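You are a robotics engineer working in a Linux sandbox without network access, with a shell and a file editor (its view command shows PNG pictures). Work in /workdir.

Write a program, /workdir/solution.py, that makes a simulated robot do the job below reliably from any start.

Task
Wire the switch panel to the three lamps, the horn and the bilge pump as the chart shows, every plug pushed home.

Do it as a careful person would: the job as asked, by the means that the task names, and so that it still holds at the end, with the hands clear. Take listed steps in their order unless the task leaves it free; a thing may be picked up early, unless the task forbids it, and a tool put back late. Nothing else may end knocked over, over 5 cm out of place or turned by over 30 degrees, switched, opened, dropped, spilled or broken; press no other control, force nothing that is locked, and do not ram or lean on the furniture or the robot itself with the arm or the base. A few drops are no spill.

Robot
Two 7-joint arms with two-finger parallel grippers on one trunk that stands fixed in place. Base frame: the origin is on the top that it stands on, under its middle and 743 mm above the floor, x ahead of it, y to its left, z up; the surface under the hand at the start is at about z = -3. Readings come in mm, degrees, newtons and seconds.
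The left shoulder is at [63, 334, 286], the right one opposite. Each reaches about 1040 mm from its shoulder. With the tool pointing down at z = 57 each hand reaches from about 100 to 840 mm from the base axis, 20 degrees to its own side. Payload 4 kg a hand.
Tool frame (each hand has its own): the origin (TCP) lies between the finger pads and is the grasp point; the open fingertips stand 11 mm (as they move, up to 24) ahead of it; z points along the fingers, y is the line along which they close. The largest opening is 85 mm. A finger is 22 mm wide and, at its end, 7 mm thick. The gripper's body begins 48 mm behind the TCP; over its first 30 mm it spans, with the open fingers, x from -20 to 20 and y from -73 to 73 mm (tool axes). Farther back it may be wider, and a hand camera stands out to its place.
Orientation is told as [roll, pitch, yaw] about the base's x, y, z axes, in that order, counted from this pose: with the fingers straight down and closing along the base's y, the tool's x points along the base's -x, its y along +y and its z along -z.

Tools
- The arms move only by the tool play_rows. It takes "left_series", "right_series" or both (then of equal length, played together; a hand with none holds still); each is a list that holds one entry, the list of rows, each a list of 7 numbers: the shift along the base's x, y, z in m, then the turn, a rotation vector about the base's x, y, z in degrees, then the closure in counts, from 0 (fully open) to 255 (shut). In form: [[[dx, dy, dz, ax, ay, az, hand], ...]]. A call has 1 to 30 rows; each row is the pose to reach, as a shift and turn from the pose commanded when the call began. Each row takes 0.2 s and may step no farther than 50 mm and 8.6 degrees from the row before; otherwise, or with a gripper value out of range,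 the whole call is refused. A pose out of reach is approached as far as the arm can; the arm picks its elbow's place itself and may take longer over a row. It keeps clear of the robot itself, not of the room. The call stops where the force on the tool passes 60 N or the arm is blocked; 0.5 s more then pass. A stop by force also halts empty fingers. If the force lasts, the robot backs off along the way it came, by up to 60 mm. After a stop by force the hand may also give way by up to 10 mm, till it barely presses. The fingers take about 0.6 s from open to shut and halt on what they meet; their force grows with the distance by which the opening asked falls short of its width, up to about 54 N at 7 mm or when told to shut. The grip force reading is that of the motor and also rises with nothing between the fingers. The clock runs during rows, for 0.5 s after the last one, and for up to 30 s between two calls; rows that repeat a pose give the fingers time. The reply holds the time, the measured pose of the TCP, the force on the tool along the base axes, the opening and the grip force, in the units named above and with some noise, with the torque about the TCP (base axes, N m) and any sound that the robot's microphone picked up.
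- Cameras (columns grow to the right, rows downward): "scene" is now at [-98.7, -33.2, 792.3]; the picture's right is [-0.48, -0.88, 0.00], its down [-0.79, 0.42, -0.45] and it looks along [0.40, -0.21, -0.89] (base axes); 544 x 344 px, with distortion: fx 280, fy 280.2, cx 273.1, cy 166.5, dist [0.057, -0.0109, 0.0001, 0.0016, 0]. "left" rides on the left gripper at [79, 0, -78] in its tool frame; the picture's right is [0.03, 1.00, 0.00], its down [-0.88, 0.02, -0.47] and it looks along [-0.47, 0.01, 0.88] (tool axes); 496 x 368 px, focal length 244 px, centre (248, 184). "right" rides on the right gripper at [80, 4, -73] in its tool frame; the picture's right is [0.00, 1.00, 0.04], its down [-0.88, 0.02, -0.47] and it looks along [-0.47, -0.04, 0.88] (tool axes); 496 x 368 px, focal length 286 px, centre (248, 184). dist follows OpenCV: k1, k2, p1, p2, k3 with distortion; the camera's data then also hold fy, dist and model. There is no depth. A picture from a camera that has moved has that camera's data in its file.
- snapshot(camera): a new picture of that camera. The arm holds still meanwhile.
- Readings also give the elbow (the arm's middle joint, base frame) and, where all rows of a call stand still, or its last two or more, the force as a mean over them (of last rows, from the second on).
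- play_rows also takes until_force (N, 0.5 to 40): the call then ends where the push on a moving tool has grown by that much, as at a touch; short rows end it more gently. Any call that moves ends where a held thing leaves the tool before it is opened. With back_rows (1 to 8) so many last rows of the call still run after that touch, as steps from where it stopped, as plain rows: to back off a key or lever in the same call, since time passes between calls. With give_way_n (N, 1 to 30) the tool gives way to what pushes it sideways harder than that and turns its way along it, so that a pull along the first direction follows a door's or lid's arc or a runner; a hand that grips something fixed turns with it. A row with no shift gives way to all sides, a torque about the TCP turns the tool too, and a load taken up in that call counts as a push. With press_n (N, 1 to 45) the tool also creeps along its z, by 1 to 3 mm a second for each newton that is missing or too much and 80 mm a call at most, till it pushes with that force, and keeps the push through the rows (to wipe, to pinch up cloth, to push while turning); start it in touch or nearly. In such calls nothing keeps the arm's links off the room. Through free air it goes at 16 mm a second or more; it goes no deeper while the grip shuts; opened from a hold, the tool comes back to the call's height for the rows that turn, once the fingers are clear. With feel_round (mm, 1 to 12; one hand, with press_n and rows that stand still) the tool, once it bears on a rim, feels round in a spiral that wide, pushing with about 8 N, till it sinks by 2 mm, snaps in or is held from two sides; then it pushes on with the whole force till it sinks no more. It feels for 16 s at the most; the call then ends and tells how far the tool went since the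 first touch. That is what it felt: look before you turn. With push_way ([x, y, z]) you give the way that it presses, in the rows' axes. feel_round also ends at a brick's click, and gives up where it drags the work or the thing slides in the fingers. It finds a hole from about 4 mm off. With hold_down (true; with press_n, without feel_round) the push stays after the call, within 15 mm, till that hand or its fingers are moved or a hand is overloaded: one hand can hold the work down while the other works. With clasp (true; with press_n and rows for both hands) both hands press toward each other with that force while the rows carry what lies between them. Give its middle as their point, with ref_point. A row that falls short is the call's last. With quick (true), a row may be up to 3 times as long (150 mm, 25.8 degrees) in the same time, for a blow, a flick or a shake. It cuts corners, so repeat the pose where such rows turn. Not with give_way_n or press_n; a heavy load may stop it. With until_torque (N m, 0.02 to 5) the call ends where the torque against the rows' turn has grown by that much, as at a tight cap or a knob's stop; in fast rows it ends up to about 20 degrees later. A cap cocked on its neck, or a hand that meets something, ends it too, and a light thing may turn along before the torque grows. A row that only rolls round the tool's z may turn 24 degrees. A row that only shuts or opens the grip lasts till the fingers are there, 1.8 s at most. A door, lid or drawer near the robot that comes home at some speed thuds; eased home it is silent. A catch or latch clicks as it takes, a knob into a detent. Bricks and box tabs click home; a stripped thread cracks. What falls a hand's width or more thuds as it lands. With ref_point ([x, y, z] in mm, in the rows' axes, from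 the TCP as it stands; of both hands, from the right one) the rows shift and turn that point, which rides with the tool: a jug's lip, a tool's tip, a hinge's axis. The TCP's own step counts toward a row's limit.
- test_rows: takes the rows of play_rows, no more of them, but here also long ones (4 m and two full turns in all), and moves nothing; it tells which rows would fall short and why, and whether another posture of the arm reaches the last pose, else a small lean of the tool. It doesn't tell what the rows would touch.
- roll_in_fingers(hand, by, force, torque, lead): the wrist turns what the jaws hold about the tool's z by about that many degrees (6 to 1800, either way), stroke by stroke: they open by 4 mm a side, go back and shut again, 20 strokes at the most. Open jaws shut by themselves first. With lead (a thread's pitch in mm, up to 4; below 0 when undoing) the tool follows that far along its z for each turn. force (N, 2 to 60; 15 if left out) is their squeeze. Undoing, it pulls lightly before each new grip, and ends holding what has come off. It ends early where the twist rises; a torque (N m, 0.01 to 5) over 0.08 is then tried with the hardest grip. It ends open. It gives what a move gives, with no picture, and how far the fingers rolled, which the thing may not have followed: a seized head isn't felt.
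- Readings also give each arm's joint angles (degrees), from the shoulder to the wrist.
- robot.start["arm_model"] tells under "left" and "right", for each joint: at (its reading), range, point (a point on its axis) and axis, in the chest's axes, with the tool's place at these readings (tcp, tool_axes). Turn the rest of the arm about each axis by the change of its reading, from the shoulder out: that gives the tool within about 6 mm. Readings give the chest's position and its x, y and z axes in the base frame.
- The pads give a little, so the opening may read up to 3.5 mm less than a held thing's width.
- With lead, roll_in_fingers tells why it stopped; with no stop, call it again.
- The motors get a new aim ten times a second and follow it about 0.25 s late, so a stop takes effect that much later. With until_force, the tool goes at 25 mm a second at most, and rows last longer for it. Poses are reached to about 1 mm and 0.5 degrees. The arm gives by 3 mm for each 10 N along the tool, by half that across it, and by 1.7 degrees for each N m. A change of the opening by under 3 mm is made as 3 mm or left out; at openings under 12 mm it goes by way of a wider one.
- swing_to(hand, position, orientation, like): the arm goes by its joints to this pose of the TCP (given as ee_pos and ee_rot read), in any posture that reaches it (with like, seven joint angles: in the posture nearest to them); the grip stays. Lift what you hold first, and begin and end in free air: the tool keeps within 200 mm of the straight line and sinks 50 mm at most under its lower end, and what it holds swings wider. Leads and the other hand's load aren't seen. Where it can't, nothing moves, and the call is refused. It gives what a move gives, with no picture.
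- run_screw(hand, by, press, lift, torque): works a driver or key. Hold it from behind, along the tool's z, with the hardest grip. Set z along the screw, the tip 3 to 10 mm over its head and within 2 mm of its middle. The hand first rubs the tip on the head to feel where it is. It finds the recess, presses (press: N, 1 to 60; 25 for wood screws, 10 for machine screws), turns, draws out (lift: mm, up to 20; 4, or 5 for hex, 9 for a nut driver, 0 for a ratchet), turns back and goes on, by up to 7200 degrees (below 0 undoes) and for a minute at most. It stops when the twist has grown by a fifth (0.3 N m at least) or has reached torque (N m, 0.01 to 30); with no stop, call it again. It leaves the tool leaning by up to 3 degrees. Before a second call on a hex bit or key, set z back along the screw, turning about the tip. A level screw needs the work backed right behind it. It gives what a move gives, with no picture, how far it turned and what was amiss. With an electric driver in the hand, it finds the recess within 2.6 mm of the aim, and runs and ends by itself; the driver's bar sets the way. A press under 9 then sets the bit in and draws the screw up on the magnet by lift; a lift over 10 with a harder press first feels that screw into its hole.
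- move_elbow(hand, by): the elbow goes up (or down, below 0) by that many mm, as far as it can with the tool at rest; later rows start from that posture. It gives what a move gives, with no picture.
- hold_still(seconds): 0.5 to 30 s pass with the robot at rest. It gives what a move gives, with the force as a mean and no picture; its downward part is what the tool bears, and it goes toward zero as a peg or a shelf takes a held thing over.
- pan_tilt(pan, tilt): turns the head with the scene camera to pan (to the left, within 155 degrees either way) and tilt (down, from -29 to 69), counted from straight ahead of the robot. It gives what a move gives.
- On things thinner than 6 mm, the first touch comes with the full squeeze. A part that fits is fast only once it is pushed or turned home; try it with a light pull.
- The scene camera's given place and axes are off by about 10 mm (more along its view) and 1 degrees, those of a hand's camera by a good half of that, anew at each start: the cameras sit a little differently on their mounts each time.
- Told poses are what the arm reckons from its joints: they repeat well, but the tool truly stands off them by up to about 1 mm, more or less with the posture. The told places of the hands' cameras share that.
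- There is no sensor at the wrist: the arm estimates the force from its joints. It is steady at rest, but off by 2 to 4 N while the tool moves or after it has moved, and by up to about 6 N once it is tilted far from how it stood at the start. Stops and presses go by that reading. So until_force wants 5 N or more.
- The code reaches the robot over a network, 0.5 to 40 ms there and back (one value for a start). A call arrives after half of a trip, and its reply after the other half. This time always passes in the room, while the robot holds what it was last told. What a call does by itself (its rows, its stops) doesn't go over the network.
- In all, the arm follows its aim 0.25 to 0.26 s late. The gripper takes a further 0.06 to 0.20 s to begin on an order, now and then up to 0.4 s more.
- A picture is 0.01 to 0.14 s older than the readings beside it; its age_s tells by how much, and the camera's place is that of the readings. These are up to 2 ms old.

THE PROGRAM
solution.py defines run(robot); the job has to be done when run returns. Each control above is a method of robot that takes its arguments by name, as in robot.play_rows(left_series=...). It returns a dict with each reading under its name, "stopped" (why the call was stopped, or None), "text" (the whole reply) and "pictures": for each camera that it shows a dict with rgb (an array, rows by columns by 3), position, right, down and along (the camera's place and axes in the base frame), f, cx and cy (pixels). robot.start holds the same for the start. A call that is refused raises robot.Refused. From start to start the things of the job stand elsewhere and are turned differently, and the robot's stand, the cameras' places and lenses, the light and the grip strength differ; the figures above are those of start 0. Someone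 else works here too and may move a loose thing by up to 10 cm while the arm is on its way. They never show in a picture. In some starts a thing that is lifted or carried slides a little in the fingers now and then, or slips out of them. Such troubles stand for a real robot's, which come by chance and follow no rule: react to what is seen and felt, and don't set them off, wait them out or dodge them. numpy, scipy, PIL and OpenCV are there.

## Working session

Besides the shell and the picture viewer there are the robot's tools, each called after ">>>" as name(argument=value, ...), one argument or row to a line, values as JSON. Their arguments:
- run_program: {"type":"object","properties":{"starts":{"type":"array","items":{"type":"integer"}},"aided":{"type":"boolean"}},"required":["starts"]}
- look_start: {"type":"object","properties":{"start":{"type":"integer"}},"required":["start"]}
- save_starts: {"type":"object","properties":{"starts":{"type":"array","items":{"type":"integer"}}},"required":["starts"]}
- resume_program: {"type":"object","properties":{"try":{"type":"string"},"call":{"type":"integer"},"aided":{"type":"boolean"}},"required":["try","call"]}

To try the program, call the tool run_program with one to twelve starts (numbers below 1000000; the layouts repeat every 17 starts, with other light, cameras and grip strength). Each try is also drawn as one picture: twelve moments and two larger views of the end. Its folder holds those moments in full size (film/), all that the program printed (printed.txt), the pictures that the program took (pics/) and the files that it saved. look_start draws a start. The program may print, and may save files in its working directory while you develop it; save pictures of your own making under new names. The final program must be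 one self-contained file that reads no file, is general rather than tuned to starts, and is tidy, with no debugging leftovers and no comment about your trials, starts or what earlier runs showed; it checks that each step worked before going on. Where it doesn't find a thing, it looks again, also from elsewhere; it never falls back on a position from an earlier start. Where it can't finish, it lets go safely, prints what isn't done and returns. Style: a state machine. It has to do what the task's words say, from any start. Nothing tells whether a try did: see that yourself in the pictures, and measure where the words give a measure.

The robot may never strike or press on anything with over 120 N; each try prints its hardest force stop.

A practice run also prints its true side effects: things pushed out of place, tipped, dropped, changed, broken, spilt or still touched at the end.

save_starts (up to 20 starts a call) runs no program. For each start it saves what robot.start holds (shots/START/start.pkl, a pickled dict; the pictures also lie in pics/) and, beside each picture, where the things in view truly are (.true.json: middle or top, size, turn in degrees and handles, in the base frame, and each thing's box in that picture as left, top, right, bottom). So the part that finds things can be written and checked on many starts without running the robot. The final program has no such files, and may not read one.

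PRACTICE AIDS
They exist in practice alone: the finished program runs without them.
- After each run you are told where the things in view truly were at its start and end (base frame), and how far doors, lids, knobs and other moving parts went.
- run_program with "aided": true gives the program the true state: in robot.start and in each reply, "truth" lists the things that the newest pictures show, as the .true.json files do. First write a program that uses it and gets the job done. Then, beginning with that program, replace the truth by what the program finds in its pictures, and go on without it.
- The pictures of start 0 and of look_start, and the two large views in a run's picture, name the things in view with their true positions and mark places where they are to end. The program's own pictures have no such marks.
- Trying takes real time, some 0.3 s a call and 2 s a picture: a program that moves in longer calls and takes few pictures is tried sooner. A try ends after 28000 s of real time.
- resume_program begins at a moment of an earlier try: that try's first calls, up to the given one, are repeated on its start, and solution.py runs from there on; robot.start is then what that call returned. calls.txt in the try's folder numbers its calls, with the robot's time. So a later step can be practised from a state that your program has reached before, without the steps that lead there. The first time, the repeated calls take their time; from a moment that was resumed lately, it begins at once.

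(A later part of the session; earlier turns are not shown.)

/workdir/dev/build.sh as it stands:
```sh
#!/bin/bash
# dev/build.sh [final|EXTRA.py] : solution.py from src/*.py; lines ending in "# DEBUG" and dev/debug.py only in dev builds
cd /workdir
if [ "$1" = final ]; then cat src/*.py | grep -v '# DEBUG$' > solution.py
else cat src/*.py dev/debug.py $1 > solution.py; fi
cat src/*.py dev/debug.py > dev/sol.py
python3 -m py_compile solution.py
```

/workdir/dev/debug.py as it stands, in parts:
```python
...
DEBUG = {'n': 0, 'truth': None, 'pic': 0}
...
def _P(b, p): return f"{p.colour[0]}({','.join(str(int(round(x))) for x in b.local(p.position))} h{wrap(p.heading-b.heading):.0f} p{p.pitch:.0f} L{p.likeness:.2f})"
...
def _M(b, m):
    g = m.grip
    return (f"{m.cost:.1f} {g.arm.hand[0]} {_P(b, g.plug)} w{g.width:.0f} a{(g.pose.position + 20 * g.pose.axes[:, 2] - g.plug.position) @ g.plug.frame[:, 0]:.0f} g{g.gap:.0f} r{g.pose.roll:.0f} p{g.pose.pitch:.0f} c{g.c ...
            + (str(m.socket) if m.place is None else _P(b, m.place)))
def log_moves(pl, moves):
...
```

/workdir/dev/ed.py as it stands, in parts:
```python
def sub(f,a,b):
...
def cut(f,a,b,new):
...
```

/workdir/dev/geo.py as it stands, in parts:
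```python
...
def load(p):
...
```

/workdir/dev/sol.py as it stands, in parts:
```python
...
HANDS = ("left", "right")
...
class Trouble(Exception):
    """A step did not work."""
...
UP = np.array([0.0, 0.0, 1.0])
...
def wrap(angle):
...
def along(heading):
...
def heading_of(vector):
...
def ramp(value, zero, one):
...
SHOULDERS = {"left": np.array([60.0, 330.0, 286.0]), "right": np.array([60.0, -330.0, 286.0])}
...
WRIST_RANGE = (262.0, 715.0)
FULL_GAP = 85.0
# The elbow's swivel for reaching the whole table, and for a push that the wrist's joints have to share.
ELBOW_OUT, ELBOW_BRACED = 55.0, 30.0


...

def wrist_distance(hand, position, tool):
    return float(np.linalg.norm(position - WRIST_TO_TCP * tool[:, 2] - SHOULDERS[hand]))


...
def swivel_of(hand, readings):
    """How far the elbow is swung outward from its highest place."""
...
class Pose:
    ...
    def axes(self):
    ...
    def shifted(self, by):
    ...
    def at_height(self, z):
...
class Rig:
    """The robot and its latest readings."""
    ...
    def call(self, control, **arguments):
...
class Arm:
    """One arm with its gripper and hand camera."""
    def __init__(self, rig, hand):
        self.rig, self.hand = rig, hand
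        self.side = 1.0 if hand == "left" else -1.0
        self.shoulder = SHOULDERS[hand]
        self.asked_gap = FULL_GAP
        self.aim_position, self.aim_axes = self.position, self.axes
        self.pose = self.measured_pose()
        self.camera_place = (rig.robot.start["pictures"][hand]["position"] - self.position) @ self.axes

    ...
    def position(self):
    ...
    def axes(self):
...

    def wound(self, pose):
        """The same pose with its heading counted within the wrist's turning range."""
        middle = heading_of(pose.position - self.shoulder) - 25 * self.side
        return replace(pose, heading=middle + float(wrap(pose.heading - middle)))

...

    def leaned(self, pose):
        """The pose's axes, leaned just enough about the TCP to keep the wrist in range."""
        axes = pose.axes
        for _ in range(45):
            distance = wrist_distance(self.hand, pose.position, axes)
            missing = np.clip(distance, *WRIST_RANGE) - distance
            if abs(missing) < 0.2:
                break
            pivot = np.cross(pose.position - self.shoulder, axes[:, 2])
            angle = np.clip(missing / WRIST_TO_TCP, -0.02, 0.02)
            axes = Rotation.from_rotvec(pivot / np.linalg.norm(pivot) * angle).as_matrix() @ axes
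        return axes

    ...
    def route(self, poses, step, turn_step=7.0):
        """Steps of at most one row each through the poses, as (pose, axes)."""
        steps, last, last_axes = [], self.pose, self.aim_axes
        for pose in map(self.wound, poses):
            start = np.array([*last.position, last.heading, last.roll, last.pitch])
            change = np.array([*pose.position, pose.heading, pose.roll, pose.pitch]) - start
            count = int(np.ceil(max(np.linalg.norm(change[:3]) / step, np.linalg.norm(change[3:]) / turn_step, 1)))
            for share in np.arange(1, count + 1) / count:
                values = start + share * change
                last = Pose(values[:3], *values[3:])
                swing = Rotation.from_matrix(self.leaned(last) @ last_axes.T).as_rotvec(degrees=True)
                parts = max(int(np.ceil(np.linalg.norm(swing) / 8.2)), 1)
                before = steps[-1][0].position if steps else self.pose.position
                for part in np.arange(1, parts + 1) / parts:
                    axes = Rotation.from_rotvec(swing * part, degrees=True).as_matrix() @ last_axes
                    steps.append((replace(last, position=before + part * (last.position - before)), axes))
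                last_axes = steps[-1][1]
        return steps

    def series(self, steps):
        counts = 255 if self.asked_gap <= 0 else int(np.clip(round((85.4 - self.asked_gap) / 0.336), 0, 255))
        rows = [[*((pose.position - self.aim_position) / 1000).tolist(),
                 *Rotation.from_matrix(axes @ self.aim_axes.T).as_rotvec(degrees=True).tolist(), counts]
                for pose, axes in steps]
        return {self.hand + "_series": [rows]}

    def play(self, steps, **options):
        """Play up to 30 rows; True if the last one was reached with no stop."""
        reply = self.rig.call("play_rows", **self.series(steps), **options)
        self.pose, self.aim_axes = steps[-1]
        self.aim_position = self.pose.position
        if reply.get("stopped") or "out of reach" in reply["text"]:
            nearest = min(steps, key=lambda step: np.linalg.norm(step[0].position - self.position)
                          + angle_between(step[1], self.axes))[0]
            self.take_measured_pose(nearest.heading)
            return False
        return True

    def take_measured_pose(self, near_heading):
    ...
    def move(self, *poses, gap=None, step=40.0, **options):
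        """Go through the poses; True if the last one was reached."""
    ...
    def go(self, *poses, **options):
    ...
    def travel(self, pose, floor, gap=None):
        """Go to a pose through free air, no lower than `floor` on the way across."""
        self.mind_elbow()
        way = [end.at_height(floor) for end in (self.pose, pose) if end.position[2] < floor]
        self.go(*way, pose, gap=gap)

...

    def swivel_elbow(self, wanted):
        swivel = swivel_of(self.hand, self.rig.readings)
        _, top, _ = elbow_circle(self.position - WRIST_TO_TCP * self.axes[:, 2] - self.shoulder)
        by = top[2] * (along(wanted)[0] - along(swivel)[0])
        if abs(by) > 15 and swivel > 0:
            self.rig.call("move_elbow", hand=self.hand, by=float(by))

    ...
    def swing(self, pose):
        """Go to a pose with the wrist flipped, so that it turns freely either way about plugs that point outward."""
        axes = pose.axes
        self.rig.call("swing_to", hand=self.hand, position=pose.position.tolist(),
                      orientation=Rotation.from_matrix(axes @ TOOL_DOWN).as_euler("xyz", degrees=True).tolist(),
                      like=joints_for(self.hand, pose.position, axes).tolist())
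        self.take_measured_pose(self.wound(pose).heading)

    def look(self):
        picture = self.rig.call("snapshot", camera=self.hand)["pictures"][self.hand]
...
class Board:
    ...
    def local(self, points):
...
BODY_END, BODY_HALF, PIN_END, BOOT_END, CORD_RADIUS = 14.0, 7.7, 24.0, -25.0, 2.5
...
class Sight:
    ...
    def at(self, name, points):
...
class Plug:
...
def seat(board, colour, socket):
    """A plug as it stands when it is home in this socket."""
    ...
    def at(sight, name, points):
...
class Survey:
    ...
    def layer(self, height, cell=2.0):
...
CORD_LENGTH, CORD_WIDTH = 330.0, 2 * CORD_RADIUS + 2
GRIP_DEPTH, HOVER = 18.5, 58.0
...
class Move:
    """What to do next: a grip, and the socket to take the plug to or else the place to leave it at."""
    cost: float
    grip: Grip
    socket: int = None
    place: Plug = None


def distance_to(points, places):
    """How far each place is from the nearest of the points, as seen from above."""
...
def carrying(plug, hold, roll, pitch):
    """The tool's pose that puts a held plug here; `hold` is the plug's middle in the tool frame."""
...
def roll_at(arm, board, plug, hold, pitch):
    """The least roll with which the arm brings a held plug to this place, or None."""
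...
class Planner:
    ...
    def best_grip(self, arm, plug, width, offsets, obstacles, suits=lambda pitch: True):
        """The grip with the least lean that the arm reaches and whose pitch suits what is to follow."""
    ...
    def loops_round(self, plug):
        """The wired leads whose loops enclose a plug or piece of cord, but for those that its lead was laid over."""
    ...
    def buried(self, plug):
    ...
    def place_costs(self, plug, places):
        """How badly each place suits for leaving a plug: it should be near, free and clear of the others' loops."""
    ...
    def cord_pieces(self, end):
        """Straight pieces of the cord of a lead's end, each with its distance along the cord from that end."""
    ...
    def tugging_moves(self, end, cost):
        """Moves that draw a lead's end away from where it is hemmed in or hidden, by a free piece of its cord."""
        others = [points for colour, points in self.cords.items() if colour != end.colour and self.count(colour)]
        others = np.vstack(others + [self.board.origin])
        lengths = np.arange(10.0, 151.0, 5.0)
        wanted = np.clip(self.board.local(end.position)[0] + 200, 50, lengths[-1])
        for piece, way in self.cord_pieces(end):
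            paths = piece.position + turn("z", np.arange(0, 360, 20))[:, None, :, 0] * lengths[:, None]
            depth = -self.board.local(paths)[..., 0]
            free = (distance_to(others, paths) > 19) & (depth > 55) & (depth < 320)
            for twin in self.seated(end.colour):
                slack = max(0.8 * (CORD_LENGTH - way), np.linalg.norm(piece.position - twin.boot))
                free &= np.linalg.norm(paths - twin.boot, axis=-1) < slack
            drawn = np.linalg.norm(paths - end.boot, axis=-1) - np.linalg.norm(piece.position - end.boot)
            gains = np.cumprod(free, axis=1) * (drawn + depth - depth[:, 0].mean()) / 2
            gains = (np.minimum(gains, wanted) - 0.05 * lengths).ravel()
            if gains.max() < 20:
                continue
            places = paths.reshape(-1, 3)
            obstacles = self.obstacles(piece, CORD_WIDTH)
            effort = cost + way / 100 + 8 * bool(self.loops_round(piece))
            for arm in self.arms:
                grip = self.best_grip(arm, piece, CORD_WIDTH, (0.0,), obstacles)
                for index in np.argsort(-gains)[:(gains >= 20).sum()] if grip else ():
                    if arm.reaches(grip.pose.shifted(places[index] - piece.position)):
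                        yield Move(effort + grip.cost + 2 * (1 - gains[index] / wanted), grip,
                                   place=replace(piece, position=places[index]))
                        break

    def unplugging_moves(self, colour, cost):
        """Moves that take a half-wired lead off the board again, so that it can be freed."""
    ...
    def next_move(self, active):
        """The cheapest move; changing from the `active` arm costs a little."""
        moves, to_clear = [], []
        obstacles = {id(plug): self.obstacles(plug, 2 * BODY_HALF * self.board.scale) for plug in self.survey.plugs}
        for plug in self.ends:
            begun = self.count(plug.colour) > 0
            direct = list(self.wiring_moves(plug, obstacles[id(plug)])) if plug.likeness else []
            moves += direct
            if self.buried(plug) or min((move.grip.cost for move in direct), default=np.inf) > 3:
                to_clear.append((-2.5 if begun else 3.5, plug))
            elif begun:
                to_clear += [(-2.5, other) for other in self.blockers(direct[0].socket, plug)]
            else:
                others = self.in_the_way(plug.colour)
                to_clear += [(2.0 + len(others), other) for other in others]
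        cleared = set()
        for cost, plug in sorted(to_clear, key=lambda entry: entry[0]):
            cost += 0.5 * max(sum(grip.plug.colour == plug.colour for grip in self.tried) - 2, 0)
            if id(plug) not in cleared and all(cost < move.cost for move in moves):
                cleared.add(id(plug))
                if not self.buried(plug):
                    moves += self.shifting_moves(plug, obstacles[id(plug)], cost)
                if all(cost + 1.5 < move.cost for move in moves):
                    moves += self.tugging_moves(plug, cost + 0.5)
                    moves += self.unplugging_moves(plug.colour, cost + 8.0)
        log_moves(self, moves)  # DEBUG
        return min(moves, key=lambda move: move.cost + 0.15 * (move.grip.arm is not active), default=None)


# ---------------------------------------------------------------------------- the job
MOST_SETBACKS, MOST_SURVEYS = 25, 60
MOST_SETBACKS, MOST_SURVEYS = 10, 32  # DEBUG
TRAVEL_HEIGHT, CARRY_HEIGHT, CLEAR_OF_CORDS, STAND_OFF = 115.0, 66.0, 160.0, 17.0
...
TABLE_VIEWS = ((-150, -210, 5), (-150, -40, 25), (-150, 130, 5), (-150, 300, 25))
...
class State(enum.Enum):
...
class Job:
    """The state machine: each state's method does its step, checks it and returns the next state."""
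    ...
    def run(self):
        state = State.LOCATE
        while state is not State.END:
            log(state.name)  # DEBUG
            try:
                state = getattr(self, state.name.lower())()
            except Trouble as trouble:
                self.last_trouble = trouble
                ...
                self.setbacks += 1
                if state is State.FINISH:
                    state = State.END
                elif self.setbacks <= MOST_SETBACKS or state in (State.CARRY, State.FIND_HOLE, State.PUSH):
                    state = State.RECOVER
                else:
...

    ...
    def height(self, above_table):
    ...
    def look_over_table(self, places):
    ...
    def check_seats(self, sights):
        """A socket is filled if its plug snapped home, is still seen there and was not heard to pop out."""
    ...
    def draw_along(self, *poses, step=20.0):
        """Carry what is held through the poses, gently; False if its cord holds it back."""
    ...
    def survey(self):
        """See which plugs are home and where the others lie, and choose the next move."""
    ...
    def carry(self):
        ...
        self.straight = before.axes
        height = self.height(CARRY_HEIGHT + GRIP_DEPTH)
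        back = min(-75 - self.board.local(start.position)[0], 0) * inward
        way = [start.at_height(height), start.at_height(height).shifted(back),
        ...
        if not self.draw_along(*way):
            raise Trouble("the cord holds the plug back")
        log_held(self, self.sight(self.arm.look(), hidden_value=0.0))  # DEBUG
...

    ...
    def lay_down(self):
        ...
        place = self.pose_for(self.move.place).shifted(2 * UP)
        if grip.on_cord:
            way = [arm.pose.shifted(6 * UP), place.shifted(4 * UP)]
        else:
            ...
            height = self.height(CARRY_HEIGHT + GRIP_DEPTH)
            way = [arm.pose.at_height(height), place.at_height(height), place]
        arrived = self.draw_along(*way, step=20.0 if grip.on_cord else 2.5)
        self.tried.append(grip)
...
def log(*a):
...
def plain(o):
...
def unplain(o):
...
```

```bash
cd /workdir && cat src/50_leads* && sed -n 1,50p src/30_board*
```

```text
# ---------------------------------------------------------------------------- the leads

# A plug at its nominal size. Its frame has its origin in the body's middle and x along the pin.
BODY_END, BODY_HALF, PIN_END, BOOT_END, CORD_RADIUS = 14.0, 7.7, 24.0, -25.0, 2.5
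# For each colour, the range of its hue and the vividness at which it begins to count and counts in full.
HUES = {"red": ((-16, 30), (0.2, 0.6)), "brown": ((-58, -16), (0.14, 0.34)), "yellow": ((-112, -58), (0.25, 0.75)),
        "green": ((-175, -115), (0.18, 0.5))}
BODY_MAPS = {colour: "bright" if colour == "white" else colour for colour in COLOURS}


class Sight:
    """A hand camera's view, sorted into maps of the leads' colours and of what is dark; NaN where hidden."""

    def __init__(self, view, board, hidden_value=np.nan):
        self.view = view
        rgb = cv2.GaussianBlur(view.rgb.astype(np.float32), (0, 0), 0.6)
        hidden = behind_fingers(view, 0.5)
        on_board = view.outline([board.world(box((PLANK[0][0] - 1, 600), PLANK[1], PLANK[2])), *board.blocks()])
        table = view.outline([board.world(box((-300, -20), (-340, 430), (0,)))]) & ~hidden
        rgb /= np.median(rgb[table if table.sum() > 500 else ~hidden], axis=0)
        tint = tint_of(rgb)
        vividness = np.linalg.norm(tint, axis=-1) * ramp(rgb.max(axis=-1), 0.25, 0.45)
        hue = np.degrees(np.arctan2(tint[..., 1], tint[..., 0]))
        hue += 20 * np.minimum(vividness, 1) ** 2 * (np.abs(hue + 30) < 20)  # Brown is never as vivid as red.
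        grey = rgb.mean(axis=-1)
        bare = ((vividness < 0.13) & (grey > 0.55) & ~hidden & ~on_board).astype(np.float32)
        around = (cv2.blur(grey * bare, (45, 45)) + 1e-3) / (cv2.blur(bare, (45, 45)) + 1e-3)
        window = 2 * int(min(28 * view.focal[0] / (view.position[2] - board.origin[2]), 60)) + 1
        level = cv2.medianBlur(np.clip(160 * np.where(bare > 0, grey, around), 1, 255).astype(np.uint8), window)
        shade = grey * 160 / level
        maps = {colour: (low < hue) * (hue <= high) * ramp(vividness, *span)
                for colour, ((low, high), span) in HUES.items()}
        ridge = cv2.morphologyEx(cv2.GaussianBlur(shade, (0, 0), 0.6), cv2.MORPH_TOPHAT, np.ones((9, 9)))
        thin_line = cv2.dilate(ramp(ridge, 0.04, 0.1) * ramp(shade, 1.0, 1.06), np.ones((2, 2)))
        maps["bright"] = ramp(shade, 1.09, 1.25) * ramp(vividness, 0.24, 0.12)
        maps["white"] = np.maximum(maps["bright"], thin_line * ramp(vividness, 0.24, 0.12))
        taken = np.max([*maps.values(), 2 * cv2.blur(maps["bright"] ** 2, (3, 3))], axis=0)
        maps["taken"] = np.where(on_board, np.nan, taken)
        maps["dark"] = ramp(shade, 0.7, 0.48) * ramp(vividness, 0.5, 0.25)
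        self.maps = {name: np.where(hidden, hidden_value, image).astype(np.float32) for name, image in maps.items()}

    def at(self, name, points):
        return self.view.sample(self.maps[name], points, np.nan)


@dataclass
class Plug:
    colour: str
    position: np.ndarray
    heading: float
    pitch: float = 0.0
    likeness: float = 0.0

    @property
    def frame(self):
        return turn("ZY", self.heading, self.pitch)

    @property
    def boot(self):
        return self.position + BOOT_END * self.frame[:, 0]

    def world(self, points):
        return self.position + points @ self.frame.T

    def solids(self, half):
        """The body, this wide to either side, and the line of its pin and boot, as generous convex solids."""
        return [self.world(box((-18, 18), (-half, half), (-half, half))), self.world(box((-36, 28), (-6, 6), (-6, 6)))]

    def surface(self):
        """Points on the body's edges and along the boot and the pin."""
        body = box(np.linspace(-BODY_END, BODY_END, 9), (-BODY_HALF, BODY_HALF), (-BODY_HALF, BODY_HALF))
        return self.world(np.vstack([body, box(np.linspace(BOOT_END, PIN_END, 13), (-3, 3), (0,))]))


def seat(board, colour, socket):
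    """A plug as it stands when it is home in this socket."""
    return Plug(colour, board.sockets()[socket] - BODY_END * board.scale * along(board.heading), board.heading)


def sits_in(board, plug, socket):
    """Whether a plug is so near to its seat that its pin is in the hole."""
    home = seat(board, plug.colour, socket)
    return np.linalg.norm(home.position - plug.position) < 12 and abs(wrap(home.heading - plug.heading)) < 25


def is_missing(sights, plug):
    """Whether sights show the place of a plug and none of them shows its colour there."""
    top = plug.world(box((-8, -4, 0, 4, 8), (-3, 0, 3), (BODY_HALF,)))[None]
    return np.fmax.reduce([sight.at(BODY_MAPS[plug.colour], top).mean() for sight in sights]) < 0.2


def plug_likeness(sights, colour, positions, frames, scale):
    """How well a plug at each of these poses explains the sights that show it whole, from 0 to 1."""
    body = BODY_MAPS[colour]
    steps = np.linspace(-3.5, 3.5, 8)
    weights = -steps * np.exp(-steps ** 2 / 6)
    weights /= weights.clip(0).sum()
    rim = np.vstack([box((-10, -5, 0, 5, 10), (-BODY_HALF, BODY_HALF), (7,)), box((BODY_END,), (-4.5, 4.5), (7,)),
                     box((-BODY_END,), (-1.5, 1.5), (6,))])
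    outward = np.where(np.abs(rim[:, :1]) == BODY_END, np.sign(rim) * (1, 0, 0), np.sign(rim) * (0, 1, 0))
    top, stub = box((-9, -3, 3, 9), (-4, 0, 4), (BODY_HALF,)), box((-28, -32), (-6.5, 0, 6.5), (1,))
    boot = box((-18.5, -20, -21.5), (-1, 1), (2,))
    total, count = np.zeros(len(positions)), np.zeros(len(positions))

    def at(sight, name, points):
        return sight.at(name, positions[:, None] + scale * points @ frames.transpose(0, 2, 1))

    for sight in sights:
        camera = ((sight.view.position - positions)[:, None] @ frames)[:, 0]
        edges = np.repeat(rim[None], len(positions), axis=0)
        if colour != "white":  # Only the top of a white plug stands out from the table.
            edges[:, :-2, 2] *= np.where(((camera[:, None] - rim) * outward).sum(axis=-1) > 0, -1, 1)[:, :-2]
        across = (edges[:, :, None] + steps[:, None] * outward[:, None]).reshape(len(positions), -1, 3)
        contrast = at(sight, body, across).reshape(len(positions), -1, len(steps)) @ weights
        cord = at(sight, colour, stub).reshape(-1, 2, 3).mean(axis=1)
        likeness = (0.4 * contrast.mean(axis=1) + 0.25 * at(sight, body, top).mean(axis=1)
                    + 0.25 * at(sight, "dark", boot).mean(axis=1) + 0.1 * (cord.max(axis=1) - 2 * cord.min(axis=1)))
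        weight = np.isfinite(likeness) / (camera ** 2).sum(axis=-1)
        total, count = total + weight * np.nan_to_num(likeness), count + weight
    return total / (count + 1e-12)


def fit_plug(sights, board, guess, steps=(2.0, 2.0, 2.0, 8.0, 6.0)):
    """The plug's pose near a guess; it lies flat on the table unless the sights show otherwise."""
    rest = board.origin[2] + BODY_HALF * board.scale

    def plug_at(p):
        return replace(guess, position=guess.position + turn("z", guess.heading) @ p[:3],
                       heading=guess.heading + p[3], pitch=guess.pitch + p[4])

    def score(p):
        plug = plug_at(p)
        lift, tilt = plug.position[2] - rest, abs(np.sin(np.radians(plug.pitch))) * BODY_END
        intrusion = max(tilt - lift, board.local(plug.boot)[0], 0)
        return (plug_likeness(sights, plug.colour, plug.position[None], plug.frame[None], board.scale)[0]
                - 0.03 * np.tanh(abs(lift) / 3) - 0.03 * np.tanh(tilt / 3) - 0.05 * intrusion)

    best, likeness = climb(score, np.zeros(5), steps, 4)
    return replace(plug_at(best), likeness=likeness)


def refit_plug(sights, board, guess):
    """The pose of a plug that was seen before; its cord may hold its tail up, so that it stands on its pin."""
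    propped = replace(guess, position=guess.world(np.array([-3.0, 0.0, 6.0])), pitch=20.0)
    return max((fit_plug(sights, board, start) for start in (guess, propped)), key=lambda fit: fit.likeness)


def stand_out(sights, board, plug):
    """How far the sights show a plug behind its seat."""
    return (plug.position - fit_plug(sights, board, plug, (4.0, 0, 0, 0, 0)).position) @ plug.frame[:, 0]


def fit_cord(sight, guess):
    """A piece of cord, given in the form of a plug, shifted sideways to where a close sight shows it."""
    sides = np.arange(-9.0, 10.0)
    profile = np.nan_to_num(sight.at(guess.colour, guess.world(box((-6, 0, 6), sides, (0,))).reshape(3, -1, 3)))
    side = np.clip((profile * sides).sum() / (profile.sum() + 1), -4, 4)
    return replace(guess, position=guess.position + side * guess.frame[:, 1], likeness=min(profile.sum() / 6, 1))


class Survey:
    """What several sights show of the table before the board."""

    def __init__(self, sights, board, seated):
        self.sights, self.board = sights, board
        self.plugs = [plug for colour in COLOURS for plug in self.find_plugs(colour, seated)]

    def agreed(self, name, points, unseen=0.0, without=()):
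        """The least value of a map among the nearer sights that show each point clear of the solids `without`."""
        values = np.array([sight.at(name, points) for sight in self.sights])
        away = np.array([np.linalg.norm((points - sight.view.position)[..., :2], axis=-1) for sight in self.sights])
        values[away > np.where(np.isnan(values), np.inf, away).min(axis=0) + 190] = np.nan
        for sight, value in zip(self.sights, values) if len(without) else ():
            value[sight.view.sample(sight.view.outline(without).astype(np.float32), points) > 0.5] = np.nan
        return np.nan_to_num(np.fmin.reduce(values), nan=unseen)

    def layer(self, height, cell=2.0):
        return self.board.world(lattice((-14, 540, height), (-cell, 0, 0), (0, -cell, 0),
                                        int(380 / cell), int(1000 / cell)))

    def find_plugs(self, colour, seated):
        """The loose plugs of a colour; `seated` holds the plugs that are known to be in sockets."""
        known = [plug for plug in seated if plug.colour == colour]
        middles = []
        for height in BODY_HALF + np.array([0.0, 7.0, 15.0, 22.0, 29.0]) if len(known) < 2 else ():
            grid = self.layer(height)
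            filled = cv2.blur(self.agreed(BODY_MAPS[colour], grid + (BODY_HALF - 1) * UP), (5, 5))
            middles += list(grid[filled > 0.7][::1 if height == BODY_HALF else 3])
        if not middles:
            return []
        middles = np.array(middles[::1 + len(middles) // 1000])
        headings = np.tile(np.arange(0.0, 360.0, 15.0), len(middles))
        middles = np.repeat(middles, 24, axis=0)
        scores = plug_likeness(self.sights, colour, middles, turn("z", headings), self.board.scale)
        scores -= 0.08 * (self.board.local(middles)[:, 2] > BODY_HALF + 1)
        found = []

        def unexplained(points):
            bodies = [plug.solids(BODY_HALF + 1)[0] for plug in known + found]
            return self.agreed(BODY_MAPS[colour], points[None] + (BODY_HALF - 1) * UP, without=bodies)[0] > 0.4

        for _ in range(4):
            scores *= unexplained(middles)
            best = scores.argmax()
            if scores[best] < 0.4 or len(known + found) == 2:
                break
            scores[np.linalg.norm(middles - middles[best], axis=-1) < 10] = 0
            plug = max((fit_plug(self.sights, self.board, Plug(colour, middles[best], headings[best] + about))
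                        for about in (0, 180)), key=lambda fit: fit.likeness)
            if plug.likeness > 0.55 and unexplained(plug.world(box((-8, 0, 8), (0,), (0,)))).sum() > 1:
                found.append(plug)
        return found


# ---------------------------------------------------------------------------- the board

# The board's nominal shape; its place, its heading and the size of its blocks are measured.
PANEL_SOCKETS = (96.0, 48.0, 0.0, -48.0, -96.0)
DEVICE_SOCKETS = (375.0, 285.0, 195.0, -195.0, -290.0)
BLOCKS = [(0.0, 122.0)] + [(y, 32.0) for y in DEVICE_SOCKETS]
BLOCK_DEPTH, BLOCK_TOP, SOCKET_HEIGHT, RING_RADIUS = 104.0, 56.5, 36.4, 3.3
PLANK = ((-11.0, 115.0), (-350.0, 438.0), (0.0, 11.0))


@dataclass
class Board:
    origin: np.ndarray
    heading: float
    scale: float = 1.0
    offsets: np.ndarray = field(default_factory=lambda: np.zeros((len(PANEL_SOCKETS + DEVICE_SOCKETS), 3)))

    def world(self, points):
        return self.origin + np.asarray(points, float) @ turn("z", self.heading).T

    def local(self, points):
        return (np.asarray(points, float) - self.origin) @ turn("z", self.heading)

    def part(self, corners, y):
        """Where a part of nominal size is when it stands at `y` along the board."""
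        return self.world(corners * self.scale + (0, y, 0))

    def socket_ys(self):
        return np.append(self.scale * np.array(PANEL_SOCKETS), DEVICE_SOCKETS)

    def sockets(self):
        return self.world([(0, y, self.scale * SOCKET_HEIGHT) for y in self.socket_ys()] + self.offsets)

    def blocks(self):
        return np.array([self.part(box((0, BLOCK_DEPTH), (-half, half), (PLANK[2][1], BLOCK_TOP)), y)
                         for y, half in BLOCKS])

    def labels(self):
        return np.array([self.part(box((9, 18), (-19, 19), (BLOCK_TOP,)), y) for y in self.socket_ys()])

    def fittings(self):
        return np.array([self.part(box((42, 96), (-25, 25), (BLOCK_TOP, 112)), y) for y in DEVICE_SOCKETS])


def board_guesses(view, shade, seen, count=4):
    """Places of long dark bars on the table, as (x, y, heading) of either front."""
    cell, size = 8.0, 240
    middle = np.array([400.0, 0.0, 40.0])
```

```bash
cd /workdir && cat dev/ed.py && python3 - <<'EOF'
import sys; sys.path.insert(0,'dev')
from sol import *
p=Pose(np.array([196.2,-373.5,170.4]),138.5,-4.7,10.5)
for d in (0,70,110,150,190,230,310):
    q=p.position-d*p.axes[:,2]; print(d,q,np.linalg.norm(q[:2]-SHOULDERS['right'][:2]).round())
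rim = p.position + np.array([(0, 50, -70), (0, -50, -70), (90, 0, -80), (55, 45, -165),(55, -45, -165), (-40, 0, -150)]) @ p.axes.T
print(np.linalg.norm(rim[:,:2]-SHOULDERS['right'][:2],axis=1))
EOF
grep -ho "would meet[^;]*\|row [0-9]*: [a-z ]*" runs/02[1-7]_*/log.txt | sed 's/row [0-9]*: //' | sort | uniq -c; grep -c "did not get there" runs/02[1-7]_*/log.txt | grep -v ':0'
```

```text
def sub(f,a,b):
    f='/workdir/'+f if '/' in f else __import__('glob').glob('/workdir/src/'+f+'*')[0]
    s=open(f).read(); assert s.count(a)==1,(f,a[:60],s.count(a)); open(f,'w').write(s.replace(a,b))
def cut(f,a,b,new):
    f=__import__('glob').glob('/workdir/src/'+f+'*')[0]
    s=open(f).read(); i=s.index(a); j=s.index(b,i) if b else len(s); open(f,'w').write(s[:i]+new+s[j:])
0 [ 196.2 -373.5  170.4] 143.0
70 [ 182.9 -369.3  239. ] 129.0
110 [ 175.3 -366.9  278.2] 121.0
150 [ 167.7 -364.4  317.4] 113.0
190 [ 160.1 -362.   356.6] 105.0
230 [ 152.5 -359.6  395.8] 97.0
310 [ 137.3 -354.8  474.2] 81.0
[118.1 155.9 210.7 154.8 178.3  79.1]
      4 joint 
runs/027_start119065/log.txt:1
runs/027_start23831/log.txt:1
```

```bash
cd /workdir && cat > dev/t_way.py <<'EOF'
import sys,glob,pickle;sys.path.insert(0,'dev')
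from sol import *
from types import SimpleNamespace as NS
rig=Rig(NS(start=pickle.load(open('shots/0/start.pkl','rb'))))
RIM=np.array([(0, 50, -70), (0, -50, -70), (90, 0, -80), (55, 45, -165),(55, -45, -165), (-40, 0, -150)])
posts = np.array([SHOULDERS["left"][:2], SHOULDERS["right"][:2], (0.0, 0.0)])
import re
seen=set()
for d in sorted(glob.glob('runs/02[1-7]_*')):
    n=int(d.split('start')[1])
    m=re.search(r' board \[(.*?)\] (\S+) (\S+)',open(d+'/log.txt').read())
    if not m or n%17 in seen: continue
    seen.add(n%17)
    b=Board(np.array(m[1].split(),float),float(m[2]),float(m[3]));out=[]
    for h in HANDS:
        a=Arm(rig,h)
        if b.local(a.shoulder)[0]>=0: continue
        s=''
        for k in range(10):
            t=seat(b,'red',k);hold=np.array([-5,0,19.2]);r=roll_at(a,b,t,hold,0)
            if r is None: s+=' --';continue
            p=carrying(t,hold,r,0).shifted(-62*along(b.heading)).at_height(b.origin[2]+85)
            c=np.linalg.norm((p.position+RIM@a.leaned(p).T)[:,None,:2]-posts,axis=-1).min()
            s+=f' {r}'+(f'({c:.0f})' if c<100 else '')
        out.append(h[0]+':'+s)
    print(n%17,b.origin[:2].round(),round(b.heading),' | '.join(out))
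EOF
python3 dev/t_way.py | sort -n; grep -h -B6 "did not get there" runs/027_start119065/log.txt runs/027_start23831/log.txt | cut -c1-260 | grep -i "reach\|TROUBLE\|^[A-Z]\|forc"
```

```text
0 [ 412. -136.] 0 l: 0 0 0 0 0 0 0 0 -9 -24 | r: 0 0 0 0 0 0 0 0 0 0
1 [433.  44.] 0 l: 0 0 0 0 0 0 0 0 0 0 | r: 0 0 0 0 0 27 9 0 0 0
2 [493. -43.] -83 l: 0 0 0 0 0 33 18 0 0 0
3 [404. -86.] 3 l: 0 0 0 0 0 0 0 0 0 -15 | r: 0 0 0 0 0 0 0 0 0 0
4 [487. -12.] -75 l: 0 0 0 0 0 24 9 0 0 0
5 [428. -32.] 15 l: 0 0 0 0 0 9 0 0 0 -12 | r: 0 0 0 0 0 0 0 0 0 0
6 [ 375. -187.] -11 l: 0 0 0 0 0 0 0 0 -9 -27 | r: 0 0 0 0 0 0 0 0 -15 0
7 [450. -48.] -10 l: 0 0 0 0 0 0 0 0 0 -6 | r: 0 0 0 0 0 18 0 0 0 0
8 [406.  11.] -5 l: 0 0 0 0 0 0 0 0 0 0 | r: 0 0 0 0 0 18 3 0 0 0
9 [423.  -6.] 1 l: 0 0 0 0 0 0 0 0 0 -3 | r: 0 0 0 0 0 15 0 0 0 0
10 [416. -78.] -3 l: 0 0 0 0 0 0 0 0 0 -12 | r: 0 0 0 0 0 3 0 0 0 0
11 [408.  32.] -3 l: 0 0 0 0 0 0 0 0 0 0 | r: 0 0 0 0 0 21 6 0 0 0
12 [429. -17.] -1 l: 0 0 0 0 0 0 0 0 0 -6 | r: 0 0 0 0 0 15 0 0 0 0
13 [400. -89.] 3 l: 0 0 0 0 0 0 0 0 0 -15 | r: 0 0 0 0 0 0 0 0 0 0
14 [445. -53.] -84 l: 0 0 0 0 0 24 9 0 0 0(98)
15 [449.  50.] 0 l: 0 0 0 0 0 0 0 0 0 0 | r: 0 0 0 0 0 27 12 0 0 0
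16 [386. -52.] -9 l: 0 0 0 0 0 0 0 0 0 -3 | r: 0 0 0 0 0 9 0 0 0 -9
GRASP
   #314 t507.8 play_ l [629.6, 146.7, 167.6] [5.6, 6.4, 9.1] F [-1.8, 0.9, 1.7] g 30.0 q 41,78,108,51,-85,117,-175 sw -102   {'left hand out of reach, approached as far as the arm can': 'row 6 (row 6: joint 6, 7 at its end (1 is at the shoulder); short by 4.0 
TROUBLE the left hand did not get there
GRASP
   #366 t606.8 play_ l [668.4, 219.4, 119.8] [0.1, 0.7, 21.3] F [1.5, -1.0, -1.1] g 29.9 q 37,77,97,62,-82,103,-175 sw -91   {'left hand out of reach, approached as far as the arm can': 'row 8 (row 8: joint 7 at its end (1 is at the shoulder); short by 8.0 mm 
TROUBLE the left hand did not get there
```

```bash
cd /workdir && python3 - <<'EOF'
import sys; sys.path.insert(0,'dev')
from ed import *
sub('20','''FULL_GAP = 85.0
''','''FULL_GAP = 85.0
# The arms' bases and the mast, and how far ahead a hand passes them however it is turned.
POSTS, PAST_POSTS = np.array([SHOULDERS["left"][:2], SHOULDERS["right"][:2], (0.0, 0.0)]), 270.0
''')
sub('20','''def wrist_distance(hand, position, tool):''','''def clears_posts(tcp, tool):
    """Whether a hand and its camera keep off the mast and both arm bases."""
    rim = tcp + np.array([(0, 50, -70), (0, -50, -70), (90, 0, -80), (55, 45, -165), (55, -45, -165),
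                          (-40, 0, -150)]) @ tool.T
    return np.linalg.norm(rim[:, None, :2] - POSTS, axis=-1).min() > 85


def wrist_distance(hand, position, tool):''')
sub('20','''        self.asked_gap = FULL_GAP
''','''        self.asked_gap, self.barred = FULL_GAP, False
''')
cut('20','    def wound(self, pose):','    def leaned(','''    def wound(self, pose, before=None):
        """The same pose with its heading within the wrist's turning range; a small turn from `before` never unwinds."""
        middle = heading_of(pose.position - self.shoulder) - 25 * self.side
        if before and abs(wrap(pose.heading - before.heading)) < 10 and abs(before.heading - middle) < 190:
            middle = before.heading
        return replace(pose, heading=middle + float(wrap(pose.heading - middle)))

    def reaches(self, pose):
        axes = pose.axes
        return (WRIST_RANGE[0] <= wrist_distance(self.hand, pose.position, axes) <= WRIST_RANGE[1]
                and clears_posts(pose.position, axes))

''')
sub('20','''        for pose in map(self.wound, poses):
''','''        for pose in poses:
            pose = self.wound(pose, last)
''')
sub('20','''    def series(self, steps):''','''    def across(self, start, end):
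        """The way from one pose to another: straight, or round the posts where it would come too near to them."""
        if all(clears_posts(pose.position, axes) for pose, axes in self.route((start, end), 40.0)):
            return [start, end]
        return [start, *(pose.shifted((max(PAST_POSTS - pose.position[0], 0), 0, 0)) for pose in (start, end)), end]

    def series(self, steps):''')
sub('20','''        if reply.get("stopped") or "out of reach" in reply["text"]:
''','''        self.barred = "out of reach" in reply["text"]
        if reply.get("stopped") or self.barred:
''')
cut('20','''        way = [end.at_height(floor) for end''','''    def swivel_elbow''','''        way = self.across(*(end.at_height(max(end.position[2], floor)) for end in (self.pose, pose)))
        self.go(*way, pose, gap=gap)

    def rise(self, z):
        """Go up to a height, stepping aside first where the robot itself is in the way."""
        for aside in [np.zeros(3)] + [70 * along(heading) for heading in (0, 45, -45, 90, -90, 180)]:
            clear = self.pose.shifted(aside)
            steps = self.route((clear, clear.at_height(z)), 40.0)[:30]
            if "fall short" not in self.rig.call("test_rows", **self.series(steps))["text"]:
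                self.play(steps)
                return

    @property
    def strained(self):
        """Whether the arm's last move fell short or it has left the posture in which it reaches the whole table."""
        return self.barred or not (self.flipped and 20 < swivel_of(self.hand, self.rig.readings) < 115)

''')
sub('20','''        self.take_measured_pose(self.wound(pose).heading)
''','''        self.take_measured_pose(self.wound(pose).heading)
        self.barred = False
''')
EOF
sed -n '/def park(self/,/def take_turn/p' src/70_job.py; grep -h "short\|out of reach" runs/02[4-7]_*/log.txt | grep -o "row [0-9]*: [^;]*" | sed 's/row [0-9]*: //' | sort | uniq -c
```

```text
    def park(self, arm):
        """Take an arm aside, and back into its working posture if it has left that."""
        if arm in self.workers and arm.strained:
            if arm.position[2] < self.height(250):
                arm.move(arm.pose.at_height(self.height(300)))
            arm.swing(self.parking(arm))
        arm.travel(self.parking(arm), self.height(220))

    def take_turn(self, arm):
      2 joint 6, 7 at its end (1 is at the shoulder)
      2 joint 7 at its end (1 is at the shoulder)
```

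```bash
cd /workdir && python3 - <<'EOF'
import sys; sys.path.insert(0,'dev')
from ed import *
sub('20','''np.linalg.norm(change[3:]) / turn_step, 1)))''','''np.linalg.norm(change[3:]) / turn_step)))''')
sub('20','''                last_axes = steps[-1][1]
        return steps
''','''                last_axes = steps[-1][1]
        return steps or [(last, last_axes)]
''')
sub('70','''        """Take an arm aside, and back into its working posture if it has left that."""''','''        """Take an arm aside; a swing gets it past what bars its way, and back into its working posture."""''')
sub('70','''                arm.move(arm.pose.at_height(self.height(300)))''','''                arm.rise(self.height(300))''')
sub('70','''                if state is State.FINISH:
                    state = State.END
''','''                if state is State.FINISH:
                    state = State.FINISH if self.setbacks <= MOST_SETBACKS + 5 else State.END
''')
sub('60','''    """What to do next: a grip, and the socket to take the plug to or else the place to leave it at."""''','''    """What to do next: a grip, and the socket to take the plug to or else the place to lift or drag it to."""''')
sub('60','''    place: Plug = None

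''','''    place: Plug = None
    dragged: bool = False

''')
sub('60','''                                   place=replace(piece, position=places[index]))
                        break
''','''                                   place=replace(piece, position=places[index]), dragged=True)
                        break

    def fetching_moves(self, end, cost):
        """Moves that lift a lead's end by its cord to a free place well within reach."""
        places = self.survey.layer(BODY_HALF * self.board.scale, 8.0).reshape(-1, 3)
        shifts = (places - end.position) * (1, 1, 0)
        costs = (self.place_costs(end, places) + 4 * ramp(np.linalg.norm(shifts, axis=1), 90, 40)
                 + 4 * ramp(distance_to(POSTS, places), 200, 140))
        for piece, way in self.cord_pieces(end):
            obstacles = self.obstacles(piece, CORD_WIDTH)
            effort = cost + way / 50 + 8 * bool(self.loops_round(piece))
            for arm in self.arms:
                grip = self.best_grip(arm, piece, CORD_WIDTH, (0.0,), obstacles)
                for index in np.argsort(costs)[:1000] if grip else ():
                    place = replace(piece, position=piece.position + shifts[index])
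                    if arm.reaches(carrying(place, grip.hold, 0, grip.pose.pitch)):
                        yield Move(effort + grip.cost + 0.5 * (costs[index] - 1.5), grip, place=place)
                        break
''')
sub('60','''                    moves += self.unplugging_moves(plug.colour, cost + 8.0)
''','''                    moves += self.unplugging_moves(plug.colour, cost + 8.0)
                cost += 4.0 + 6.0 * self.buried(plug)
                if all(cost + 1.5 < move.cost for move in moves):
                    moves += self.fetching_moves(plug, cost)
''')
sub('70','''        if grip.on_cord:
            way = [arm.pose.shifted(6 * UP)''','''        if self.move.dragged:
            way = [arm.pose.shifted(6 * UP)''')
sub('70','''step=20.0 if grip.on_cord else 2.5)''','''step=20.0 if self.move.dragged else 2.5)''')
sub('dev/debug.py','''_P(b, m.place)))''','''_P(b, m.place)) + ' FETCH' * (g.on_cord and not m.dragged))''')
EOF
cat > dev/resume.py <<'EOF'

_read_chart = Job.read_chart
def _rc(self):
    s = _read_chart(self)
    if self.wiring:
        self.snapped = {k: c for c, ks in self.wiring.items() for k in ks}
        self.check_seats(self.look_over_table(TABLE_VIEWS)); self.snapped = dict(self.filled); log(' RESUMED with', self.filled)
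    return s
Job.read_chart = _rc
def run(robot):
    DEBUG['live'] = True
    robot.start['pictures'] = {h: robot.snapshot(camera=h)['pictures'][h] for h in ('left', 'right', 'scene')}
    job = Job(robot)
    for a in job.arms: a.barred = a.hand + ' hand out of reach' in robot.start['text']
    job.run()
EOF
dev/build.sh dev/resume.py; grep -n "snapshot\|swing" runs/028_start330327/calls.txt | awk '$2>800' | head -5
```

```text
495:495 807.6 s snapshot
506:506 825.6 s snapshot
508:508 827.3 s snapshot
510:510 829.0 s snapshot
513:513 832.0 s snapshot
```

```bash
cd /workdir && python3 - <<'EOF'
import sys; sys.path.insert(0,'dev')
from ed import *
cut('70','''        height = self.height(CARRY_HEIGHT + GRIP_DEPTH)
        back = min(-75''','''            raise Trouble("the cord holds''','''        lifted, over = (pose.at_height(self.height(CARRY_HEIGHT + GRIP_DEPTH)) for pose in (start, before))
        back = min(-75 - self.board.local(start.position)[0], 0) * inward
        way = self.arm.across(lifted.shifted(back), over.shifted(-45 * inward))
        if not self.draw_along(lifted, *way, over, before):
''')
sub('70','''            way = [arm.pose.at_height(height), place.at_height(height), place]''','''            way = [*arm.across(arm.pose.at_height(height), place.at_height(height)), place]''')
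EOF
dev/build.sh dev/resume.py
```

```text
(no output)
```

>>> resume_program(
  try="028_start330327",
  call=505,
)

```text
start 330327: the program ran to its end; ended at 1030 s after 143 calls; force stops 0; side effects: none; picture: runs/031_start330327/film.png
truly, at the start (base frame, mm): red lead middle [217.0, 85.0, 3.0]; red plug middle [300.0, 69.0, 5.0], turned -107.0 degrees; red plug middle [323.0, 82.0, 6.0], turned -108.0 degrees; yellow lead middle [231.0, 151.0, 2.0]; yellow plug middle [301.0, 214.0, 5.0], turned -69.0 degrees; yellow plug middle [326.0, 198.0, 5.0], turned -47.0 degrees; white lead middle [270.0, -247.0, 0.0]; white plug middle [337.0, -158.0, 5.0], turned -52.0 degrees; white plug middle [377.0, -232.0, 5.0], turned -66.0 degrees; brown lead middle [233.0, -383.0, 0.0]; brown plug middle [319.0, -337.0, 5.0], turned -82.0 degrees; brown plug middle [337.0, -363.0, 5.0], turned -67.0 degrees; green lead middle [271.0, -64.0, 0.0]; green plug middle [373.0, -19.0, 5.0], turned -82.0 degrees; green plug middle [372.0, -103.0, 5.0], turned -95.0 degrees; wiring chart middle [653.0, -85.0, 141.0], turned -88.0 degrees
truly, at the end (base frame, mm): red lead middle [59.0, 160.0, 2.0]; red plug middle [143.0, 121.0, 5.0], turned -126.0 degrees; red plug middle [154.0, 141.0, 5.0], turned -109.0 degrees; yellow lead middle [313.0, 29.0, 21.0]; yellow plug middle [395.0, 149.0, 35.0], turned -89.0 degrees; yellow plug middle [397.0, -89.0, 34.0], turned -90.0 degrees; white lead middle [305.0, -39.0, 15.0]; white plug middle [396.0, 59.0, 34.0], turned -89.0 degrees; white plug middle [397.0, -136.0, 34.0], turned -90.0 degrees; brown lead middle [302.0, -257.0, 15.0]; brown plug middle [398.0, -183.0, 34.0], turned -89.0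 degrees; brown plug middle [399.0, -331.0, 34.0], turned -90.0 degrees; green lead middle [308.0, -329.0, 15.0]; green plug middle [398.0, -230.0, 34.0], turned -89.0 degrees; green plug middle [400.0, -426.0, 34.0], turned -90.0 degrees
Not wired: red, yellow, white, brown, green. Last setback: the panel's sockets are not where they were expected.
```

```bash
cd /workdir && python3 dev/ev.py 031 | grep -v '^ *$'; grep RESUMED runs/031*/log.txt
```

```text
==031_start330327 TROUBLE the panel's sockets are not where they were expected TROUBLE the panel's sockets are not where they were expected TROUBLE the panel's sockets are not where they were expected TROUBLE the panel's sockets are not where they were expected TROUBLE the panel's sockets are not where they were expected TROUBLE the panel's sockets are not where they were expected TROUBLE the panel's sockets are not where they were expected TROUBLE the panel's sockets are not where they were expected TROUBLE the panel's sockets are not where they were expected TROUBLE the panel's sockets are not where they were expected TROUBLE the panel's sockets are not where they were expected 
```

```bash
cd /workdir && cat > dev/resume.py <<'EOF'

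# resume at an early call first (saves /workdir/view/calib.pkl), then at the late call
def run(robot):
    DEBUG['live'] = True
    robot.start['pictures'] = {h: robot.snapshot(camera=h)['pictures'][h] for h in ('left', 'right', 'scene')}
    job = Job(robot)
    if robot.start['clock'] < 30:
        def sv():
            _pickle.dump(plain(dict(board=job.board, mounts=job.mounts, wiring=job.wiring)), open('calib.pkl', 'wb')); return State.END
        job.survey = sv
    else:
        def lo():
            vars(job).update(unplain(_pickle.loads(CALIB)))
            job.workers = [arm for arm in reversed(job.arms) if job.board.local(arm.shoulder)[0] < 0]
            job.arm = min(job.workers, key=lambda a: a.position[1] * a.side)
            for a in job.arms: a.barred = a.hand + ' hand out of reach' in robot.start['text']; a.pose = a.wound(a.pose)
            return State.RECOVER
        cs = job.check_seats
        def first(sights):
            job.snapped = {k: c for c, ks in job.wiring.items() for k in ks}
            cs(sights); job.snapped = dict(job.filled); log(' RESUMED with', job.filled); job.check_seats = cs
        job.locate, job.check_seats = lo, first
    job.run()
EOF
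cat > dev/rbuild.sh <<'EOF'
#!/bin/bash
# dev/rbuild.sh [runs/NNN_startX/calib.pkl]
cd /workdir; cp dev/resume.py /tmp/resume.py
[ -n "$1" ] && python3 -c "print('CALIB =', open('$1','rb').read())" >> /tmp/resume.py
dev/build.sh /tmp/resume.py
EOF
chmod +x dev/rbuild.sh; dev/rbuild.sh
```

```text
(no output)
```

>>> resume_program(
  try="028_start330327",
  call=2,
)

```text
start 330327: the program ran to its end; ended at 99 s after 67 calls; force stops 0; side effects: none; picture: runs/032_start330327/film.png
truly, at the start (base frame, mm): red lead middle [217.0, 85.0, 3.0]; red plug middle [300.0, 69.0, 5.0], turned -107.0 degrees; red plug middle [323.0, 82.0, 6.0], turned -108.0 degrees; yellow lead middle [231.0, 151.0, 2.0]; yellow plug middle [301.0, 214.0, 5.0], turned -69.0 degrees; yellow plug middle [326.0, 198.0, 5.0], turned -47.0 degrees; white lead middle [270.0, -247.0, 0.0]; white plug middle [337.0, -158.0, 5.0], turned -52.0 degrees; white plug middle [377.0, -232.0, 5.0], turned -66.0 degrees; brown lead middle [233.0, -383.0, 0.0]; brown plug middle [319.0, -337.0, 5.0], turned -82.0 degrees; brown plug middle [337.0, -363.0, 5.0], turned -67.0 degrees; green lead middle [271.0, -64.0, 0.0]; green plug middle [373.0, -19.0, 5.0], turned -82.0 degrees; green plug middle [372.0, -103.0, 5.0], turned -95.0 degrees; wiring chart middle [653.0, -85.0, 141.0], turned -88.0 degrees
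truly, at the end (base frame, mm): red lead middle [217.0, 85.0, 3.0]; red plug middle [300.0, 69.0, 5.0], turned -107.0 degrees; red plug middle [323.0, 82.0, 6.0], turned -108.0 degrees; yellow lead middle [231.0, 151.0, 2.0]; yellow plug middle [301.0, 214.0, 5.0], turned -69.0 degrees; yellow plug middle [326.0, 198.0, 5.0], turned -47.0 degrees; white lead middle [270.0, -247.0, 0.0]; white plug middle [337.0, -158.0, 5.0], turned -52.0 degrees; white plug middle [377.0, -232.0, 5.0], turned -66.0 degrees; brown lead middle [233.0, -383.0, 0.0]; brown plug middle [319.0, -337.0, 5.0], turned -82.0 degrees; brown plug middle [337.0, -363.0, 5.0], turned -67.0 degrees; green lead middle [271.0, -64.0, 0.0]; green plug middle [373.0, -19.0, 5.0], turned -82.0 degrees; green plug middle [372.0, -103.0, 5.0], turned -95.0 degrees; wiring chart middle [653.0, -85.0, 141.0], turned -88.0 degrees
Not wired: red, yellow, white, brown, green. Last setback: None.
```

>>> resume_program(
  try="028_start219221",
  call=2,
)

```text
start 219221: the program ran to its end; ended at 108 s after 70 calls; force stops 0; side effects: none; picture: runs/033_start219221/film.png
truly, at the start (base frame, mm): red lead middle [201.0, -15.0, -2.0]; red plug middle [309.0, 15.0, 0.0], turned -95.0 degrees; red plug middle [289.0, -37.0, 0.0], turned -66.0 degrees; yellow lead middle [187.0, 167.0, -5.0]; yellow plug middle [291.0, 178.0, 0.0], turned -95.0 degrees; yellow plug middle [282.0, 114.0, 0.0], turned -104.0 degrees; white lead middle [209.0, -160.0, -5.0]; white plug middle [331.0, -176.0, 0.0], turned -108.0 degrees; white plug middle [257.0, -257.0, 0.0], turned -134.0 degrees; brown lead middle [167.0, -453.0, -5.0]; brown plug middle [193.0, -347.0, 0.0], turned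 -27.0 degrees; brown plug middle [235.0, -376.0, 0.0], turned -25.0 degrees; green lead middle [209.0, -47.0, -2.0]; green plug middle [298.0, -112.0, 0.0], turned -135.0 degrees; green plug middle [262.0, -120.0, 0.0], turned -158.0 degrees; wiring chart middle [639.0, -163.0, 153.0], turned -101.0 degrees
truly, at the end (base frame, mm): red lead middle [201.0, -15.0, -2.0]; red plug middle [309.0, 15.0, 0.0], turned -95.0 degrees; red plug middle [289.0, -37.0, 0.0], turned -66.0 degrees; yellow lead middle [187.0, 167.0, -5.0]; yellow plug middle [291.0, 178.0, 0.0], turned -95.0 degrees; yellow plug middle [282.0, 114.0, 0.0], turned -104.0 degrees; white lead middle [209.0, -160.0, -5.0]; white plug middle [331.0, -176.0, 0.0], turned -108.0 degrees; white plug middle [257.0, -257.0, 0.0], turned -134.0 degrees; brown lead middle [167.0, -453.0, -5.0]; brown plug middle [193.0, -347.0, 0.0], turned -27.0 degrees; brown plug middle [235.0, -376.0, 0.0], turned -25.0 degrees; green lead middle [209.0, -47.0, -2.0]; green plug middle [298.0, -112.0, 0.0], turned -135.0 degrees; green plug middle [262.0, -120.0, 0.0], turned -158.0 degrees; wiring chart middle [639.0, -163.0, 153.0], turned -101.0 degrees
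Not wired: red, yellow, white, brown, green. Last setback: None.
```

```bash
cd /workdir && ls runs/03[23]*/calib.pkl && dev/rbuild.sh runs/032_start330327/calib.pkl
```

```text
runs/032_start330327/calib.pkl
runs/033_start219221/calib.pkl
```

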